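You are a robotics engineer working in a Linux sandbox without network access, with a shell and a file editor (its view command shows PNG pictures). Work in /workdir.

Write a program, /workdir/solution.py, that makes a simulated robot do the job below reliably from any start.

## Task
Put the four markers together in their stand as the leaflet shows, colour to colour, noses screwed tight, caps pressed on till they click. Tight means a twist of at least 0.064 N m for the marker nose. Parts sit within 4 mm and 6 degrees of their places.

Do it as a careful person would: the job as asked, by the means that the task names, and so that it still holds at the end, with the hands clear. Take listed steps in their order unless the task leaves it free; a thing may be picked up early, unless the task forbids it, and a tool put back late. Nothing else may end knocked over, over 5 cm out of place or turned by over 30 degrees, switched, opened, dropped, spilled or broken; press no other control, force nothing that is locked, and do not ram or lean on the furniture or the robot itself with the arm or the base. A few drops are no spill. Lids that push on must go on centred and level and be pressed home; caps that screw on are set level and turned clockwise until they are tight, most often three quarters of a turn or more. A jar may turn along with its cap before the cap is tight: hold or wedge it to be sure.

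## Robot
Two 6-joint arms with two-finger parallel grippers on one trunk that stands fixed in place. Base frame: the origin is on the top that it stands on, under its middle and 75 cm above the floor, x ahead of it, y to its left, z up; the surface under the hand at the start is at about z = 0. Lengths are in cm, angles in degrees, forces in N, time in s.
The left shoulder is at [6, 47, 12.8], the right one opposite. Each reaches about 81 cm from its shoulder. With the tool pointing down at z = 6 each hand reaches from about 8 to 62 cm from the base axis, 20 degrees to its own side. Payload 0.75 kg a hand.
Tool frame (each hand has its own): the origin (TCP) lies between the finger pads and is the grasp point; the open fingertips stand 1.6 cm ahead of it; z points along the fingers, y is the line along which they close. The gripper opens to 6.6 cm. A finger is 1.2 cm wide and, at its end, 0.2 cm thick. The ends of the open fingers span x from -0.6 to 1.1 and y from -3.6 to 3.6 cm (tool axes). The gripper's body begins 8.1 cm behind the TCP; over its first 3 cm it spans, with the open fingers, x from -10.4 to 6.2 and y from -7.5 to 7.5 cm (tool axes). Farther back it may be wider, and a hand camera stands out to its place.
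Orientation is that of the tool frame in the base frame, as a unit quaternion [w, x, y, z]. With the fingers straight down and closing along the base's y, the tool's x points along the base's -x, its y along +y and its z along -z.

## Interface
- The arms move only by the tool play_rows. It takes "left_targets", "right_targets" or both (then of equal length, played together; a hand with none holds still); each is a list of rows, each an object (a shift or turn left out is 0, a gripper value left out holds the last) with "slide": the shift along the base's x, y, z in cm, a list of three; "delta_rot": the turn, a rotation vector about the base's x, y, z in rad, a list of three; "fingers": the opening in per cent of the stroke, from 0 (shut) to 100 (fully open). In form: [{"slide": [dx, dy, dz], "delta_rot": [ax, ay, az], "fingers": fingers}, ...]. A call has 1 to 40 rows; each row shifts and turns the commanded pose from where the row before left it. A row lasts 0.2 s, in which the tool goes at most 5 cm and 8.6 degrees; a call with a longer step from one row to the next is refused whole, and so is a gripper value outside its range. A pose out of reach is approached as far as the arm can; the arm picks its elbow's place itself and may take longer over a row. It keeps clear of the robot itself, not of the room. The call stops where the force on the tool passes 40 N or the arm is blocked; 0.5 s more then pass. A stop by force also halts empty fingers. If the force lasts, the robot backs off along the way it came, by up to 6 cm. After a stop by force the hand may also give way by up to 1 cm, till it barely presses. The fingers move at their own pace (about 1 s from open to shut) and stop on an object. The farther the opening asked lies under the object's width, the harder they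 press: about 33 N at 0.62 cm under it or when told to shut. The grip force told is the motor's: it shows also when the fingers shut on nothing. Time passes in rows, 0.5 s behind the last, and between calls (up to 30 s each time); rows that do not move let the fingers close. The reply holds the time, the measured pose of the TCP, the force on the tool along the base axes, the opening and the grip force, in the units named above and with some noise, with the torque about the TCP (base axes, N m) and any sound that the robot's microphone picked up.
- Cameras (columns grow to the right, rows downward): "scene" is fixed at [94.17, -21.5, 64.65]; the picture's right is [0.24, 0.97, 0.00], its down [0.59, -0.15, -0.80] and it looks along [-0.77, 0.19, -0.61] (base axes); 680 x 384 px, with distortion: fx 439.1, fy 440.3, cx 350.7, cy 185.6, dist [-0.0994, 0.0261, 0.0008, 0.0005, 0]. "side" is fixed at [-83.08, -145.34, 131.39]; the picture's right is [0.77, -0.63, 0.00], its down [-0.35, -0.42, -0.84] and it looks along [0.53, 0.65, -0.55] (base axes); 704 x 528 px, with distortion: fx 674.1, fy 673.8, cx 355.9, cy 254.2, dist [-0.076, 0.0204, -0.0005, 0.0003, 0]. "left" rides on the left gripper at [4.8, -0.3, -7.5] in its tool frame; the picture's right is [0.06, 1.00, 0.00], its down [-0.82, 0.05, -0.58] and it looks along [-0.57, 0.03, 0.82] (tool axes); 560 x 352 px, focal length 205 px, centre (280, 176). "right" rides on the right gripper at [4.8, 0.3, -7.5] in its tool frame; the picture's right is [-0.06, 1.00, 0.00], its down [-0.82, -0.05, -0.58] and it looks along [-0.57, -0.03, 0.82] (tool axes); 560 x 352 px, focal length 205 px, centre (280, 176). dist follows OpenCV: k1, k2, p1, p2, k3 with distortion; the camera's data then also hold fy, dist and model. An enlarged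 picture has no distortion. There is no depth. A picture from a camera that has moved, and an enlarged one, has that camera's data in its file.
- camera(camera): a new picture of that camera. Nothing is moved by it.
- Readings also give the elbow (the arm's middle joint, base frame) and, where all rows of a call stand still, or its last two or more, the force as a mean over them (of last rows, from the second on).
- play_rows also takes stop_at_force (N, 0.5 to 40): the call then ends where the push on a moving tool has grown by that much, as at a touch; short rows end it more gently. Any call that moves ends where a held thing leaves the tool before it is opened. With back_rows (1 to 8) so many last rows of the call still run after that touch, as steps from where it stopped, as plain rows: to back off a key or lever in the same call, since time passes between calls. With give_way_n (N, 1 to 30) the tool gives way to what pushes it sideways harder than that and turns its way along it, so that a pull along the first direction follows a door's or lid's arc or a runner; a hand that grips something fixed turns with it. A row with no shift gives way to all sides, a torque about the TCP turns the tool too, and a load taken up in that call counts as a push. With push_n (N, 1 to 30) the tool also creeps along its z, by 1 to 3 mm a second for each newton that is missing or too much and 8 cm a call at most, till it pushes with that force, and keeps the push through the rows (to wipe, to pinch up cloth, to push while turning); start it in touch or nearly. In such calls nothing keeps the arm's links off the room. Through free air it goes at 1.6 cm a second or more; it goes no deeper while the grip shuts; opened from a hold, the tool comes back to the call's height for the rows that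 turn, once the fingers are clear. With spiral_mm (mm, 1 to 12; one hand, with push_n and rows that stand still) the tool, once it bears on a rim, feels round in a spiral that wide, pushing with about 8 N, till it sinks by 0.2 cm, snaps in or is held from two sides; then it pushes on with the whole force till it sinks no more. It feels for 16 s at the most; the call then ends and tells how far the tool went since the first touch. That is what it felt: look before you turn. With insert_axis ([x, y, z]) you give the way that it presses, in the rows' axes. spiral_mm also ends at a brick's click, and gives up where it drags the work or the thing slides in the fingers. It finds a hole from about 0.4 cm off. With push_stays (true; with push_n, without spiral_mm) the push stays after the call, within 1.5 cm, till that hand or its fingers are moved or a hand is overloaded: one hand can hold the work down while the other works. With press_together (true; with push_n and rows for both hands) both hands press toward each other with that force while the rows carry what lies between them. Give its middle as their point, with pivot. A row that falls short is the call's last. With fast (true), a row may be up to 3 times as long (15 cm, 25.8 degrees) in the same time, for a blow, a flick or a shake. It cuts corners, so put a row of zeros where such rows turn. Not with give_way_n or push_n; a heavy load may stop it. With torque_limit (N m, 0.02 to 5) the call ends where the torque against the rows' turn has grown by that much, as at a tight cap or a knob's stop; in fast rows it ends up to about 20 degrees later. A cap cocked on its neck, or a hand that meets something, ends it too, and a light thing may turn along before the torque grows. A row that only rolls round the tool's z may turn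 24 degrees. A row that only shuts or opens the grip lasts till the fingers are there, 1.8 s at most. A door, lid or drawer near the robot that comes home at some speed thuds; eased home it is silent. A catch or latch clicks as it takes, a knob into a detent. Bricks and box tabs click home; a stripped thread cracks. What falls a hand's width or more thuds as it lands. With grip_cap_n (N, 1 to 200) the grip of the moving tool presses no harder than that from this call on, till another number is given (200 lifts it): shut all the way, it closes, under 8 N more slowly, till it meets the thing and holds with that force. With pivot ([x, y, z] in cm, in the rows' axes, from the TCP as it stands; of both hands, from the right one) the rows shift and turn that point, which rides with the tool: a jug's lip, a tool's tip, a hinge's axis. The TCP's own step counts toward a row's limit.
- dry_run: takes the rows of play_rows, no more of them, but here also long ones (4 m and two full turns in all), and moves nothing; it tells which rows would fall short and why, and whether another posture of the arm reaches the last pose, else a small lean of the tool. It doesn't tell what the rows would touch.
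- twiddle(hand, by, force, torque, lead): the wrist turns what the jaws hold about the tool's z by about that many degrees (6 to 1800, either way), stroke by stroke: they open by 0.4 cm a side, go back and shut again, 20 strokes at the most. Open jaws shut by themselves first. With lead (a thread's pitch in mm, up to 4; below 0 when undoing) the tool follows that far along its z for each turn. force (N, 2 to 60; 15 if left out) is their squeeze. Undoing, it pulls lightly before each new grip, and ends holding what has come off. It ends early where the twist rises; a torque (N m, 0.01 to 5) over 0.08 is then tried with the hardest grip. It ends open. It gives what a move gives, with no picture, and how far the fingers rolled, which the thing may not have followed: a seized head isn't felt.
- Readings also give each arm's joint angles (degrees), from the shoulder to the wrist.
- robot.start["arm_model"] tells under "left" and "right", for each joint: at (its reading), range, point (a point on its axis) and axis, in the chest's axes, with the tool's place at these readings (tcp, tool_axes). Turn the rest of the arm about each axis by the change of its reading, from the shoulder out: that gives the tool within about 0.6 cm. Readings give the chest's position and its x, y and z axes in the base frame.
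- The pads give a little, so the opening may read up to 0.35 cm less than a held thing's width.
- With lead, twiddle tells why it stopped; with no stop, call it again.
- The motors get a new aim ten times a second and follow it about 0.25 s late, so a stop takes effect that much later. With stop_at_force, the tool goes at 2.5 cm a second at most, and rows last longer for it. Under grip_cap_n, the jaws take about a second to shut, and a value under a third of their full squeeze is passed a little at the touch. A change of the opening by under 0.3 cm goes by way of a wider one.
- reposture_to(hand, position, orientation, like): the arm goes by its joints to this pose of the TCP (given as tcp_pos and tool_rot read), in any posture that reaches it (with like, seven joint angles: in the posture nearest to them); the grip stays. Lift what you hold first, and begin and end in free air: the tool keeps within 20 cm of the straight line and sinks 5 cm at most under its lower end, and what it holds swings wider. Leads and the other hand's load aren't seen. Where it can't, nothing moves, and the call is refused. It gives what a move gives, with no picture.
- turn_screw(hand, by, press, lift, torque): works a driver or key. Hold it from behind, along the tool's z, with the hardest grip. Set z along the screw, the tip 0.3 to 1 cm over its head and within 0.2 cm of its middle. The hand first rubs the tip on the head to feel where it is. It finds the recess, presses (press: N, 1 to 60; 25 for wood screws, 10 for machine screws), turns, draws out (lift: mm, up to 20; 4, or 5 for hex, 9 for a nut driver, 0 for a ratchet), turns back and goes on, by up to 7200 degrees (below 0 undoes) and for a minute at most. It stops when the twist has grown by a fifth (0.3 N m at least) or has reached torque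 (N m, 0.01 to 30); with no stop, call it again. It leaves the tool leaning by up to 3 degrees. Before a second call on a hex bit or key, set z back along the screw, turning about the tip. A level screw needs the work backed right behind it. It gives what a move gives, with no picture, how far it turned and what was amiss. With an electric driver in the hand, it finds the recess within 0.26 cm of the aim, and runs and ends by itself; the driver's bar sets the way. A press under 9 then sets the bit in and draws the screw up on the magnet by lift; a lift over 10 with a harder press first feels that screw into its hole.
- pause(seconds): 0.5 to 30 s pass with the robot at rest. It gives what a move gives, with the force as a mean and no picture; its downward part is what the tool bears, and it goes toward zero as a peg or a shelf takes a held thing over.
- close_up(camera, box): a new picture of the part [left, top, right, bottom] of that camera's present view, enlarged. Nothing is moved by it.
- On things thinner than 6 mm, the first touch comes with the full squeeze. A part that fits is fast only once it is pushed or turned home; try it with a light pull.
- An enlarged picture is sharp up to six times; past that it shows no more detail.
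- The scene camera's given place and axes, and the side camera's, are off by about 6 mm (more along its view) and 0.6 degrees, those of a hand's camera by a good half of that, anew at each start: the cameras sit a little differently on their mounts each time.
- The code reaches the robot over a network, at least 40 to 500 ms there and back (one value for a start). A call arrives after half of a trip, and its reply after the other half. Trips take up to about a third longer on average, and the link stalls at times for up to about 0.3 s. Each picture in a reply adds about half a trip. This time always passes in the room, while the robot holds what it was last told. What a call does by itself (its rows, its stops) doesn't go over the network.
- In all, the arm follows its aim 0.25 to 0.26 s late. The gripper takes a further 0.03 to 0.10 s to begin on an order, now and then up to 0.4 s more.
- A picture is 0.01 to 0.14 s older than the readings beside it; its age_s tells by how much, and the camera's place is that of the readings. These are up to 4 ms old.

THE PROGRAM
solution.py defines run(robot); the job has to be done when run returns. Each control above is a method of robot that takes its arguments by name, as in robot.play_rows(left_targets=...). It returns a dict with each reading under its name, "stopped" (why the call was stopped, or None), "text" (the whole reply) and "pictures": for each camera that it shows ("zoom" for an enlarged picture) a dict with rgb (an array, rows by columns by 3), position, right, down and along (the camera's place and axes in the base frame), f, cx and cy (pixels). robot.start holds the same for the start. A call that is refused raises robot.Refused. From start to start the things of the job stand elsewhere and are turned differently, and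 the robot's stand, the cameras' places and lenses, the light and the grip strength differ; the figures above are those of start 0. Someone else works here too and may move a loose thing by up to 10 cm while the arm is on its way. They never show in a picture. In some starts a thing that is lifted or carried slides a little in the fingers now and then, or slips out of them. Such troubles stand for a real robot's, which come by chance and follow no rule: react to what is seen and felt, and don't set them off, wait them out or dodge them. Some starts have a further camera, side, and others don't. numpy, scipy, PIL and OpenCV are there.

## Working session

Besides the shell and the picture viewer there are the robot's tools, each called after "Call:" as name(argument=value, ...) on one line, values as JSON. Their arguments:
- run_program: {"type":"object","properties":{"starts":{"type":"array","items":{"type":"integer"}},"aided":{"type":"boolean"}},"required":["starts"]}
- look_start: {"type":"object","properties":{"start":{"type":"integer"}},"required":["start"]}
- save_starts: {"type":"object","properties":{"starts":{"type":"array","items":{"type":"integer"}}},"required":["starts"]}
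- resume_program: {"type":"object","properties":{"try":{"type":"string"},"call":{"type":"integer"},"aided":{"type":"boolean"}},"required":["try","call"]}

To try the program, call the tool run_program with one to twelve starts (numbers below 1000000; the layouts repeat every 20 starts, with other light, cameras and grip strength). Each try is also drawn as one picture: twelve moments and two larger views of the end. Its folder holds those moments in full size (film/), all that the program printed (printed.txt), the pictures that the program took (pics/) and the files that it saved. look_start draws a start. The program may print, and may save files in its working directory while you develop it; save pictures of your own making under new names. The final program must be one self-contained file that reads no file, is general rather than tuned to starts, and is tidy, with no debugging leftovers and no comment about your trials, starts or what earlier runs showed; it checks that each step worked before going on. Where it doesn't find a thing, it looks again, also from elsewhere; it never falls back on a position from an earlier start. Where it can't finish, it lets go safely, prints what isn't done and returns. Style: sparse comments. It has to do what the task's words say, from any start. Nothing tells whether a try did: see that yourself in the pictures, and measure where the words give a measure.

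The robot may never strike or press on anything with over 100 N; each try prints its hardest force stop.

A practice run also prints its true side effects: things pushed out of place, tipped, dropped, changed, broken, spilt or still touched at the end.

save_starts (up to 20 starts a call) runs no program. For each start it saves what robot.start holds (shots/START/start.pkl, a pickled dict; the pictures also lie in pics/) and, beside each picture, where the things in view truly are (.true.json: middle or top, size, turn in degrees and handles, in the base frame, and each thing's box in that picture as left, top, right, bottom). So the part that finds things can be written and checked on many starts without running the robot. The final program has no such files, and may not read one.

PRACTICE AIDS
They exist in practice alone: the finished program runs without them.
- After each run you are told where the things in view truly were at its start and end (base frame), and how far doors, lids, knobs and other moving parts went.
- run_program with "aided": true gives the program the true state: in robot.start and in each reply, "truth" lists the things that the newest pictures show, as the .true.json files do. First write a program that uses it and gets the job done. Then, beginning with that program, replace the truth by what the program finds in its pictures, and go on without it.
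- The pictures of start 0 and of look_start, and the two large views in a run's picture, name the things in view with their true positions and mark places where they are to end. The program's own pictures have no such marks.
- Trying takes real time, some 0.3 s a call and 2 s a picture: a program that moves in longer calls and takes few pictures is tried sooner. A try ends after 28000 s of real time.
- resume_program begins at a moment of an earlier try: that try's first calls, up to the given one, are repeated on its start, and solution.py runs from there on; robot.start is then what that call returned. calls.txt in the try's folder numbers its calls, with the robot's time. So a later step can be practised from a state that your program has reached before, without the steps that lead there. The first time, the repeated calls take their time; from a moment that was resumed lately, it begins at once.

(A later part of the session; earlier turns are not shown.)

```bash
cd /workdir; cat src/z_main.py
```

```text
# ---------------------------------------------------------------- the job

TURNS, LEAD = 3, 0.2                            # the nose's thread
TIGHT = 0.14                                    # N m as felt: the 0.064 asked for, and a margin for the noise in it
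IN_SOCKET = stiffness([0.07, 0.07, 0.02], 0.1)


class Job(Surveyor):
    def __init__(self, robot):
        super().__init__(robot)
        self.done = set()
        self.tries = dict.fromkeys(itertools.product(KINDS, COLOURS), 0)
        self.trouble = None
        self.known_ends = []                    # lying caps whose open end is known

    # ------------------------------------------------------------ looking closely

    def follow_stand(self, views, others=()):
        """Fits the cameras and the stand to each other."""
        old, things = copy.copy(self.stand), self.screens() + list(others)
        cameras = [(view, stiffness(0.25, 0.35)) for view in views]
        shifts = [ring_shift(view, old, things) for view in views]
        share, count, _ = refine(cameras, [(self.stand, ON_TABLE)], (14, 10, 7, 5, 3, 3), things, shifts)
        note("  stand", np.round(share, 2), count, self.stand.o - old.o, np.linalg.norm(shifts, axis=1))  #D
        if share[0] < 0.65:
            self.stand = old
            raise Trouble("the stand is not where it was")
        self.square_up()

    def sight(self, arm, part):
        """The part as the hand's camera finds it from close by, in the arm's own reckoning."""
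        view = self.look(arm.side, part.at(0.6 * part.length), 18 if part.key in self.fitted else part.length + 6)
        seen = self.sight_fitted(view, part.key) if part.key in self.fitted else self.sight_loose(view, part)
        return seen.into(*view.tool).out_of(*arm.pose())

    def sight_fitted(self, view, key):
        self.follow_stand([view])
        part = self.parts[key]
        seen = part.moved(part.o)
        share = refine([(view, None)], [(seen, IN_SOCKET)], (7, 5, 3, 3), self.things([part]))[0][0]
        note(" sight", part, seen.middle - part.middle, "share %.2f" % share)  #D
        return seen if share > 0.7 and not part.askew else part.moved(part.o)

    def sight_loose(self, view, part):
        votes, starts, racked = [self.votes(view, [part])], [part], part.tall and part.upright
        leeway = stiffness(0.3, 0.5 if part.upright else [0.7, 0.7, 5])
        if not racked:
            floor = part.o[2] - (0 if part.upright else part.shape["lying"][1])
            starts.insert(0, place_part(votes, part, part.middle, floor, None if part.upright else [heading(part.axis)]))
        guesses = [start.moved(start.o + shift, start.axis) for start in starts for shift in [0, *(0.25 * circle(4))]]
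        shares = [refine([(view, None)], [(guess, leeway)], (10, 7, 5, 3, 3, 3), self.things([part]))[0][0] for guess in guesses]
        share, seen = max(shares), guesses[int(np.argmax([shares[0] + 0.05] + shares[1:]))]
        agree = 1 if racked else judge(votes, seen)[1]
        note(" sight", part, seen.middle - part.middle, seen.axis, "share %.2f agree %.2f" % (share, agree), np.array(shares))  #D
        if share < 0.4 or agree < 0.4 or norm(seen.middle - part.middle) > 1.5:
            raise Trouble("the %s is not where it was" % part)
        return seen

    def find_open_end(self, cap):
        """A lying cap the right way round: its open end shows dark, and failing that it is the one nearer the board."""
        ends, hollow = [cap, cap.reversed()], []
        for end in ends:
            eye = self.vantage(self.arms.values(), end.o, end.at(np.array([-0.1, -0.5])),
                               lambda yaw: (wrap(yaw - heading(end.axis)) / (18 * DEG)) ** 2, skip=[cap], near=16)
            if eye:
                view = self.look(eye.side, cap.middle, 10)
                floor = cap.o[2] - cap.shape["lying"][1]
                seen = place_part([self.votes(view, [cap])], end, end.middle, floor, [heading(end.axis)])
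                refine([(view, None)], [(seen, stiffness([0.3, 0.3, 0.15], [0.7, 0.7, 5]))], (8, 6, 4, 3, 3), self.things([cap]))
                dark, shown = hollowness(view, seen, self.things([cap]))
                note(" end", end.o, dark, shown)  #D
            hollow.append(dark - 0.3 if eye and shown else 0)
        near = [min([board.distance(end.o) for board in self.boards], default=0) for end in ends]
        return ends[int(hollow[1] - hollow[0] + 0.1 * np.sign(near[0] - near[1]) > 0)]

    def measure(self, arm, eye):
        """Looks at the load over its mouth with both hands' cameras; returns where it has to go and how well it showed."""
        held = arm.held()
        mouth = self.mouth(held)
        own = self.look(arm.side, held.at(0.5), 14)
        side = self.look(eye.side, (held.at(3) + mouth.o * [1, 1, 0] + UP) / 2, max(held.o[2] + 5, 16))
        self.follow_stand([own, side], [held])
        cameras = [(own, stiffness(0.15, 0.3)), (side, stiffness(0.15, 0.3))]
        column = [(self.stand, None)] + [(part, IN_SOCKET) for part in self.column(held.colour)]
        others = [part for part in self.screens() if part not in self.column(held.colour)]
        if len(column) > 1:
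            refine(cameras, column, (7, 5, 4, 3), others + [held])
        p, R = own.tool
        votes = [self.near_votes(own), self.near_votes(side)]
        guesses = [arm.load.out_of(p, R), match_held(votes, arm.load.out_of(p, R), p, R)]
        leeway = stiffness([0.2, 0.06, 0.2], [0.7, 2, 2], R, held.axis * grip_height(arm.load))
        fits = [refine([(own, None), (side, None)], [(guess, leeway)], (10, 8, 6, 4, 3), self.screens() + [self.stand])[0][0] for guess in guesses]
        note("  guesses", np.round(fits, 2), guesses[1].o - guesses[0].o)  #D
        seen = guesses[int(np.argmax(fits))]
        shares = refine(cameras, [(seen, leeway)] + column, (4, 3, 3), others)[0]
        note("  align", np.round(shares, 2), "agree %.2f" % judge(votes, seen)[1], "slid", seen.into(*own.tool).o - arm.load.o, "tilt", seen.axis[:2] / DEG, "miss", seen.o - self.mouth(held).o, "tool", own.tool[0] - arm.pose()[0])  #D
        if shares[0] > 0.4:
            arm.load = seen.into(*own.tool)
        held, seen = arm.held(), arm.load.out_of(*own.tool)
        return held.moved(held.o + self.mouth(held).o - seen.o, turn_to(seen.axis, UP) @ held.axis), shares[0]

    def inspect(self, key, eye=None):
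        """Checks from the side that the part is on its marker; notes its pose and returns its height over its seat."""
        part = self.parts.setdefault(key, self.seat(Part(*key)))
        top, favoured = part.at(part.length)[2], self.random.uniform(0, 2 * np.pi)
        middle = self.on_axis(part.colour, top / 2 + 1)
        try:
            eye = eye or self.vantage(self.arms.values(), part.at(part.length - 2), part.at(np.linspace(0.3, 1, 4) * part.length),
                                      lambda yaw: 0.3 * self.tries[key] * np.cos(yaw - favoured),
                                      skip=self.column(part.colour) + [part, self.stand])
        finally:
            self.fitted.discard(key)
            del self.parts[key]
        if eye is None:
            raise Trouble("no hand can look at the %s" % part)
        view = self.look(eye.side, middle, top + 6)
        self.follow_stand([view], [part])
        seen = self.match_fitted(view, self.seat(part))
        height = seen.o[2] - self.seat(part).o[2]
        self.parts[key] = seen
        self.fitted.add(key)
        return height

    def match_fitted(self, view, seat):
        """The pose of a part that is at its seat, somewhat above it, or cocked on its barrel."""
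        def fit(guess, shift, turn):
            leeway = stiffness([shift, shift, 0.25], turn)
            share = refine([(view, None)], [(guess, leeway)], (8, 6, 4, 3, 3), self.screens() + [self.stand])[0][0]
            return share - 0.04 * turn - 0.04 * abs(guess.o[2] - seat.o[2]), guess

        votes = [self.near_votes(view)]
        fits = [fit(seat.raised(dz), 0.07, 0.4) for dz in (0, 0.3, 0.6, 0.9, 1.4, 2.0, 2.6)]
        for tilt in np.array([7, 14, 21]) * DEG if seat.kind == "nose" else []:
            cocked = [seat.moved(seat.o + dz * UP, rot(tilt * hinge) @ UP) for hinge in circle(12) for dz in (0.5, 0.8)]
            fits.append(fit(cocked[likeliest(votes, cocked)], 0.18, 3.0))
        merit, seen = max(fits, key=lambda option: option[0])
        note(" inspect", seat, seen.o - seat.o, seen.axis[:2] / DEG, "merit %.2f agree %.2f" % (merit, judge(votes, seen)[1]))  #D
        shows_colour = judge(votes, seen)[1] > 0.5
        if not (merit > 0.62 if seat.kind == "cartridge" else merit > 0.55 and shows_colour):
            raise Trouble("the %s is not on its marker" % seat)
        return seen

    # ------------------------------------------------------------ taking and leaving

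    def approach(self, arm, part, load, spin, opening=None):
        """Looks at the part from close by and brings the open fingers around it; returns it as seen."""
        def around(it):
            return tool_pose(load, it.moved(it.at(grip_height(load)) - grip_height(load) * UP) if it.upright else it, spin)

        p, R = around(part)
        back = standoff(load)
        path = [arm.solve(p + away, R, margin=1.0) for away in (-back * R[:, 2], 0, 3.5 * UP)]
        self.make_room(arm, [q for q in path if q is not None])
        self.go(arm, path[0], opening or opening_for(part))
        seen = self.sight(arm, part)
        p, R = around(seen)
        arm.settle(p - (back - 1.8) * R[:, 2], R, 0.1, onward=R[:, 2])
        for _ in range(3):
            if not arm.slide(p, R, pace=0.8, rest=1) or arm.is_at(p, R, 0.22, onward=R[:, 2]):
                break
        note(" at grip", (arm.pose()[0] - p) @ R)  #D
        if arm.stopped or not arm.is_at(p, R, 0.45, onward=R[:, 2]):
            raise Trouble("the fingers did not get around the %s" % part)
        return seen

    @staticmethod
    def pinch(arm, part):
        if not -0.4 < arm.grip(0) - 2 * part.radius < 0.25:
            raise Trouble("the fingers did not close on the %s" % part)

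    def pick(self, part, arm, load, spin):
        note("pick", part, part.middle, arm.side, "lean %.0f spin %.0f" % (np.arctan2(-load.axis[0], -load.axis[2]) / DEG, spin / DEG))  #D
        seen = self.approach(arm, part, load, spin)
        self.pinch(arm, part)
        del self.parts[part.key]
        arm.load = seen.into(*arm.pose())
        arm.load.o[1] -= arm.load.at(grip_height(arm.load))[1]
        if not arm.slide(arm.pose()[0] + 3.5 * UP, pace=1.2):
            raise Trouble("the %s did not come free" % part)

    @staticmethod
    def let_go(arm, load):
        arm.load = None
        a = arm.pose()[0]  #D
        arm.grip(opening_for(load) - 0.2)
        note("   let go", arm.pose()[0] - a)  #D
        arm.resync()
        p, R = arm.pose()
        arm.slide(p - standoff(load) * R[:, 2], pace=1.5)

    @staticmethod
    def sink(arm, z, force, pace):
        """Lowers the load's foot to the height z or until it bears on something; returns by how much it is short."""
        for _ in range(3):
            short = arm.held().o[2] - z
            if short < 0.1:
                break
            free = arm.slide(arm.pose()[0] - short * UP, pace=pace, free=False, stop_at_force=force)
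            if arm.clicked or not free and arm.held().o[2] - z > short - 0.25:
                break
        note("  sink", "short %.2f" % (arm.held().o[2] - z), arm.stopped, arm.clicked, arm.reply[arm.side + "_force"])  #D
        return arm.held().o[2] - z

    def put_down(self, arm, rest, spin):
        note("put down", rest, rest.middle, rest.axis)  #D
        load, arm.clicked = arm.load, False
        p, R = tool_pose(load, rest, spin)
        self.make_room(arm, [arm.solve(p + 3.5 * UP, R, margin=1.0)])
        self.go(arm, arm.solve(p + 3.5 * UP, R, margin=1.0))
        arm.settle(p + 1.5 * UP, R, 0.3)
        self.sink(arm, rest.o[2] - 0.4, 4, 0.15)
        self.let_go(arm, load)
        self.parts[load.key] = rest
        self.known_ends.append(rest)

    def put_aside(self, arm):
        """Sets the load down on the free table, if possible where it can be taken up better."""
        held = arm.held()
        detour = self.detour(held, [(0, arm, arm.load, 0)])
        if detour:
            return self.put_down(arm, *detour[2:])
        for rest in self.spare_places(held, []):
            way = self.best_spin(arm, arm.load, rest, 3.5)
            if way:
                return self.put_down(arm, rest, way[1])
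        raise Trouble("there is no place to set the %s down" % held)

    def fetch(self, key):
        """Takes the part up so that it can go into the stand, if need be by way of a spare place."""
        part = self.parts[key]
        if part.kind == "cap" and not part.upright and part not in self.known_ends:
            part = self.parts[key] = self.find_open_end(part)
        for last in (False, False, True):
            part = self.parts[key]
            grips = self.grips(part)
            direct = self.direct(grips, [part])
            limit = direct[0] - 3 if direct else np.inf
            detour = self.detour(part, grips, limit) if grips and limit > 7 and not last else None
            if direct and not detour:
                self.pick(part, *direct[1:])
                return direct[1]
            if not detour:
                break
            _, (_, arm, load, spin), rest, spin_there = detour
            self.pick(part, arm, load, spin)
            self.put_down(arm, rest, spin_there)
        raise Trouble("no hand can take the %s to the stand" % part)

    # ------------------------------------------------------------ putting in

    @staticmethod
    def enter(arm, goal, tolerance):
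        """Steers the load's foot down through the goal, or until it bears on something; returns how deep it got."""
        for attempt in range(6):
            miss = goal - arm.held().o
            for _ in range(5):
                if miss[2] < -0.42:
                    arm.nudge(0.8 * miss, [min(0.35, -miss[2] - 0.2)])
                    miss = goal - arm.held().o
            note("   over", miss * 10)  #D
            if norm(miss[:2]) < tolerance + 0.01 * attempt or attempt == 5:
                break
            arm.nudge(0.8 * miss, [-(1.7 + miss[2]) / 2] * 2 + [0.35] * 2)
        depth = miss[2]
        for _ in range(3):
            free = arm.nudge(np.zeros(3), [0.12] * max(int((0.65 - depth) / 0.12), 2), stop_at_force=4)
            depth = goal[2] - arm.held().o[2]
            note("   enter", (goal - arm.held().o) * 10, arm.stopped, arm.reply[arm.side + "_force"])  #D
            if depth > (0.25 if free else -0.12):
                break
        return depth

    def drive_home(self, arm, eye, aim, depth):
        """Takes the load from its mouth down to where it is let go; False if it bears on the rim or sticks."""
        load = arm.load
        z = aim.o[2] + self.release(load).o[2] - self.mouth(load).o[2]
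        if load.kind == "nose":
            arm.push(4, 3)
            aim, shown = self.measure(arm, eye)
            return shown > 0.4 and aim.o[2] - arm.held().o[2] > 0.09
        if depth < 0.25:
            return False
        if load.kind != "cap":
            return self.sink(arm, z - 0.05, 6, 0.4) < 0.55
        if self.sink(arm, z - 0.2, 5, 0.15) > 1.2:
            return False
        self.press(arm)
        return True

    @staticmethod
    def press(arm):
        for push in (9, 14, 20):
            arm.push(push, 8)
            note("  press", push, arm.clicked)  #D
            if arm.clicked:
                break
        arm.ease_off()

    def post_eye(self, eye, aim, spin, busy, used):
        """Sends the free hand to watch the mouth from across the holder's view, and not from the headings used."""
        def bias(yaw):
            return 4 * np.cos(yaw - spin) ** 2 + sum(3 * max(1 - abs(wrap(yaw - old)) / (45 * DEG), 0) for old in used)

        shown = (aim.at(np.array([-1, 0.1, HOVER + 0.3]))[:, None] + 1.2 * circle(4)).reshape(-1, 3)
        if not self.vantage([eye], aim.o, shown, bias, busy, self.column(aim.colour) + [self.stand]):
            raise Trouble("the %s hand cannot watch the %s go in" % (eye.side, aim))
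        used.append(heading(aim.o - eye.camera_pose(eye.q)[0]))

    def insert(self, arm):
        """Puts the load into or onto its marker and lets go; returns the arm that watched."""
        way = self.way_in(arm, arm.load)
        if way is None:
            self.put_aside(arm)
            return self.insert(self.fetch(self.known_ends[-1].key))
        spin, eye, aim, gap = way[1], self.partner(arm), self.mouth(arm.load), self.first_hover(arm.load)
        note("insert", aim, aim.o, "spin %.0f" % (spin / DEG))  #D
        busy = [arm.solve(*tool_pose(arm.load, at, spin), margin=1.0) for at in (aim.raised(gap), aim, self.release(arm.load))]
        busy, used, bumps, doubts = [q for q in busy if q is not None], [], 0, 0
        self.make_room(arm, busy)
        self.go(arm, busy[0])
        arm.clicked = False
        for _ in range(13):
            if bumps // 2 + doubts == len(used):
                self.post_eye(eye, aim, spin, busy, used)
            arm.settle(*tool_pose(arm.load, aim.raised(gap), spin), 0.15 if gap == HOVER else 0.5, tip=arm.load.o)
            seen_aim, shown = self.measure(arm, eye)
            if shown < (0.66, 0.58, 0.5, 0.4)[doubts]:
                doubts += 1
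                if doubts > 3:
                    raise Trouble("the %s is not in the fingers as it should be" % arm.load)
                continue
            low, gap, aim, held = gap == HOVER, HOVER, seen_aim, arm.held()
            if not low or angle(held.axis, aim.axis) > (2 + bumps / 2) * DEG or norm((held.o - aim.o)[:2]) > 0.4:
                continue
            feel = 0.07 * (bumps > 2) * level(2.2 * bumps)
            if self.drive_home(arm, eye, aim, self.enter(arm, aim.o + feel, 0.12 if held.kind == "cap" else 0.05)):
                self.let_go(arm, arm.load)
                return eye
            arm.slide(arm.pose()[0] + UP * (aim.o[2] + HOVER + 0.5 - arm.held().o[2]), pace=1.0)
            bumps += 1
            if held.kind == "cap" and bumps == 2:
                arm.load = arm.load.reversed()
                raise Trouble("the %s is the wrong way up" % held)
        raise Trouble("the %s does not go in" % arm.load)

    # ------------------------------------------------------------ screwing

    @staticmethod
    def swing(arm, centre, by, step, **options):
        """Turns the hand clockwise about the upright through centre; returns how far it got."""
        p, R = arm.pose()
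        if R[2, 2] < -0.99:
            arm.roll(by, step, **options)
        else:
            turns = [rot_z(-a) for a in np.linspace(0, by, int(abs(by) / (min(step, 7.5) * DEG)) + 2)[1:]]
            path = [arm.solve(centre + turn @ (p - centre), turn @ R, margin=0.5) for turn in turns]
            arm.follow(list(itertools.takewhile(lambda q: q is not None, path)), free=not options, **options)
        return by / 2 + wrap(heading(R[:, 1]) - heading(arm.pose()[1][:, 1]) - by / 2)

    def screw(self, nose):
        """Runs the nose down its thread and tightens it; True if the twist rose to TIGHT twice.

        The barrel would turn along, so it is pushed down and wedged sideways in its socket, harder from stroke to stroke."""
        high = nose.o[2] - self.seat(nose).o[2]
        thread = min(high / LEAD + 1.2, TURNS + 0.3) * 2 * np.pi
        arm, load, first, last = self.strokes(nose.moved(nose.o))
        spin, turned = (first + last) / 2, 0.0
        along = self.stand.R[:, 0] * np.copysign(1, self.stand.R[:, 0] @ level(arm.radial(nose.o)))
        note("screw", nose, arm.side, "lean %.0f" % (np.arctan2(-load.axis[0], -load.axis[2]) / DEG), first / DEG, last / DEG)  #D
        sweep = [arm.solve(*tool_pose(load, nose.moved(nose.o), a), margin=1.0) for a in np.linspace(first, last, 9)]
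        self.make_room(arm, [q for q in sweep if q is not None])
        seen = self.approach(arm, nose, load, spin, 5.6 if nose.askew else None)
        if nose.askew:
            self.pinch(arm, nose)
            arm.grip(opening_for(nose))

        def stroke(span, step, push, wedge=0.0):
            nonlocal spin, turned
            span = min(first - last, span)
            start, at = (first + last + span) / 2, seen.raised(-high * min(turned / thread, 1))
            self.swing(arm, at.o, spin - start, 23)
            if not arm.is_at(*tool_pose(load, at, start), 0.12):
                arm.settle(*tool_pose(load, at, start), 0.1, tries=2)
            self.pinch(arm, nose)
            pushing = arm.push(push, 3)
            if wedge:
                arm.play([{"slide": (along * wedge / 3).tolist()} for _ in range(3)], **pushing)
                arm.resync()
            gone = self.swing(arm, at.o, span, step, torque_limit=TIGHT, **pushing)
            on_collar = load.out_of(*arm.pose()).o[2] > at.o[2] - 1.3
            stopped = "torque" in (arm.stopped or "") and span - gone > 1.5 * step * DEG and on_collar
            note("  stroke", push, "%.1f" % wedge, "%.0f of %.0f" % (gone / DEG, span / DEG), stopped, "w %.2f" % arm.width, load.out_of(*arm.pose()).o - at.o, arm.reply[arm.side + "_force"], arm.reply.get(arm.side + "_ft_torque"), (arm.stopped or "")[:60])  #D
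            arm.ease_off()
            a = load.out_of(*arm.pose()).o - at.o  #D
            arm.grip(opening_for(nose))
            if abs((load.out_of(*arm.pose()).o - at.o - a)[2]) > 0.4: note("   PLUNGE", a, load.out_of(*arm.pose()).o - at.o)  #D
            arm.resync()
            spin, turned = start - gone, turned + max(gone, 20 * DEG)
            return stopped

        stops = 0
        while turned < thread and stops < 2:
            stops += stroke(max(thread + 20 * DEG - turned, 120 * DEG), 15, 8)
        stops, wedge = 0, 0.5
        while wedge < 2.4 and stops < 2:
            if stroke(45 * DEG, 2, 14, wedge):
                stops += 1
            else:
                wedge += 0.3
        self.let_go(arm, load)
        return stops == 2

    # ------------------------------------------------------------ the steps in their order

    def press_again(self, cap):
        grips = self.grips(cap, self.column(cap.colour))
        if not grips:
            raise Trouble("no hand can press the %s" % cap)
        _, arm, load, spin = grips[0]
        self.pinch(arm, self.approach(arm, cap, load, spin))
        arm.clicked = False
        self.press(arm)
        self.let_go(arm, load)

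    def install(self, key):
        part, clicked = Part(*key), False
        if key in self.fitted or key in self.missing():
            height = self.inspect(key)
        else:
            holder = [arm for arm in self.arms.values() if arm.load and arm.load.key == key]
            eye = self.insert(holder[0] if holder else self.fetch(key))
            height, clicked = self.inspect(key, eye), self.partner(eye).clicked
        if part.kind == "nose":
            tight = self.screw(self.parts[key])
            height = self.inspect(key)
            if not tight:
                raise Trouble("the %s is not tight" % part)
        if part.kind == "cap" and (height > 0.25 or not clicked):
            self.press_again(self.parts[key])
            height = self.inspect(key)
        if height > (0.22 if part.kind == "nose" else 0.3):
            raise Trouble("the %s stands %.1f cm too high" % (part, height))
        self.done.add(key)

    def next_task(self):
        """The leaflet's order: all barrels, all cartridges, all noses, all caps; the far markers first."""
        for arm in self.arms.values():
            if arm.load and self.tries[arm.load.key] < 5:
                return arm.load.key
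        for before, kind in zip((None,) + KINDS, KINDS):
            ready = [colour for colour in COLOURS if (kind, colour) not in self.done and self.tries[kind, colour] < 5
                     and (before is None or (before, colour) in self.done)]
            if ready:
                return kind, min(ready, key=lambda colour: (self.tries[kind, colour] // 2, -self.arms["left"].reach(self.on_axis(colour, 0))))
        return None

    def withdraw(self, arm):
        """Takes the hand out of whatever it was doing, and home."""
        arm.play([{}, {}])
        p, R = arm.pose()
        if arm.load:
            held = arm.held()
            over = norm((held.o - self.mouth(held).o)[:2]) < 1.5
            path = arm.line(p + UP * (max(self.mouth(held).o[2] + 2 - held.o[2], 1) if over else 3), step=1.0)
        else:
            arm.grip(max(arm.width, 4.0))
            path = arm.line(p - 6 * R[:, 2], step=1.0) if p[2] < 20 else None
        if path:
            arm.follow(path, 1.0)
        if arm.load and self.tries[arm.load.key] >= 3:
            self.put_aside(arm)
        self.park(arm)

    def attempt(self, step, *arguments):
        try:
            step(*arguments)
            return True
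        except (Trouble, self.robot.Refused) as trouble:
            note("TROUBLE", trouble)  #D
            self.trouble = trouble
            return False

    def clear_hands(self):
        for arm in sorted(self.arms.values(), key=lambda arm: arm.pose()[0][2] - 20 * bool(arm.load)):
            if not self.attempt(self.withdraw, arm):
                self.attempt(self.withdraw, arm)

    def work(self):
        self.first_survey()
        while key := self.next_task():
            if not self.attempt(self.install, key):
                print("%s %s: %s" % (key[1], key[0], self.trouble))
                self.tries[key] += 1
                for arm in self.arms.values():
                    arm.snags.append(arm.q)
                self.clear_hands()
                if key not in self.missing() or not self.attempt(self.inspect, key):
                    self.attempt(self.survey, (), key)


def run(robot):
    job = Job(robot)
    watch(job)  #D
    if not job.attempt(job.work):
        print("stopped:", job.trouble)
    job.clear_hands()
    left = ["%s %s" % key[::-1] for key in job.tries if key not in job.done]
    print("not done: " + ", ".join(left) if left else "all four markers are assembled")
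```

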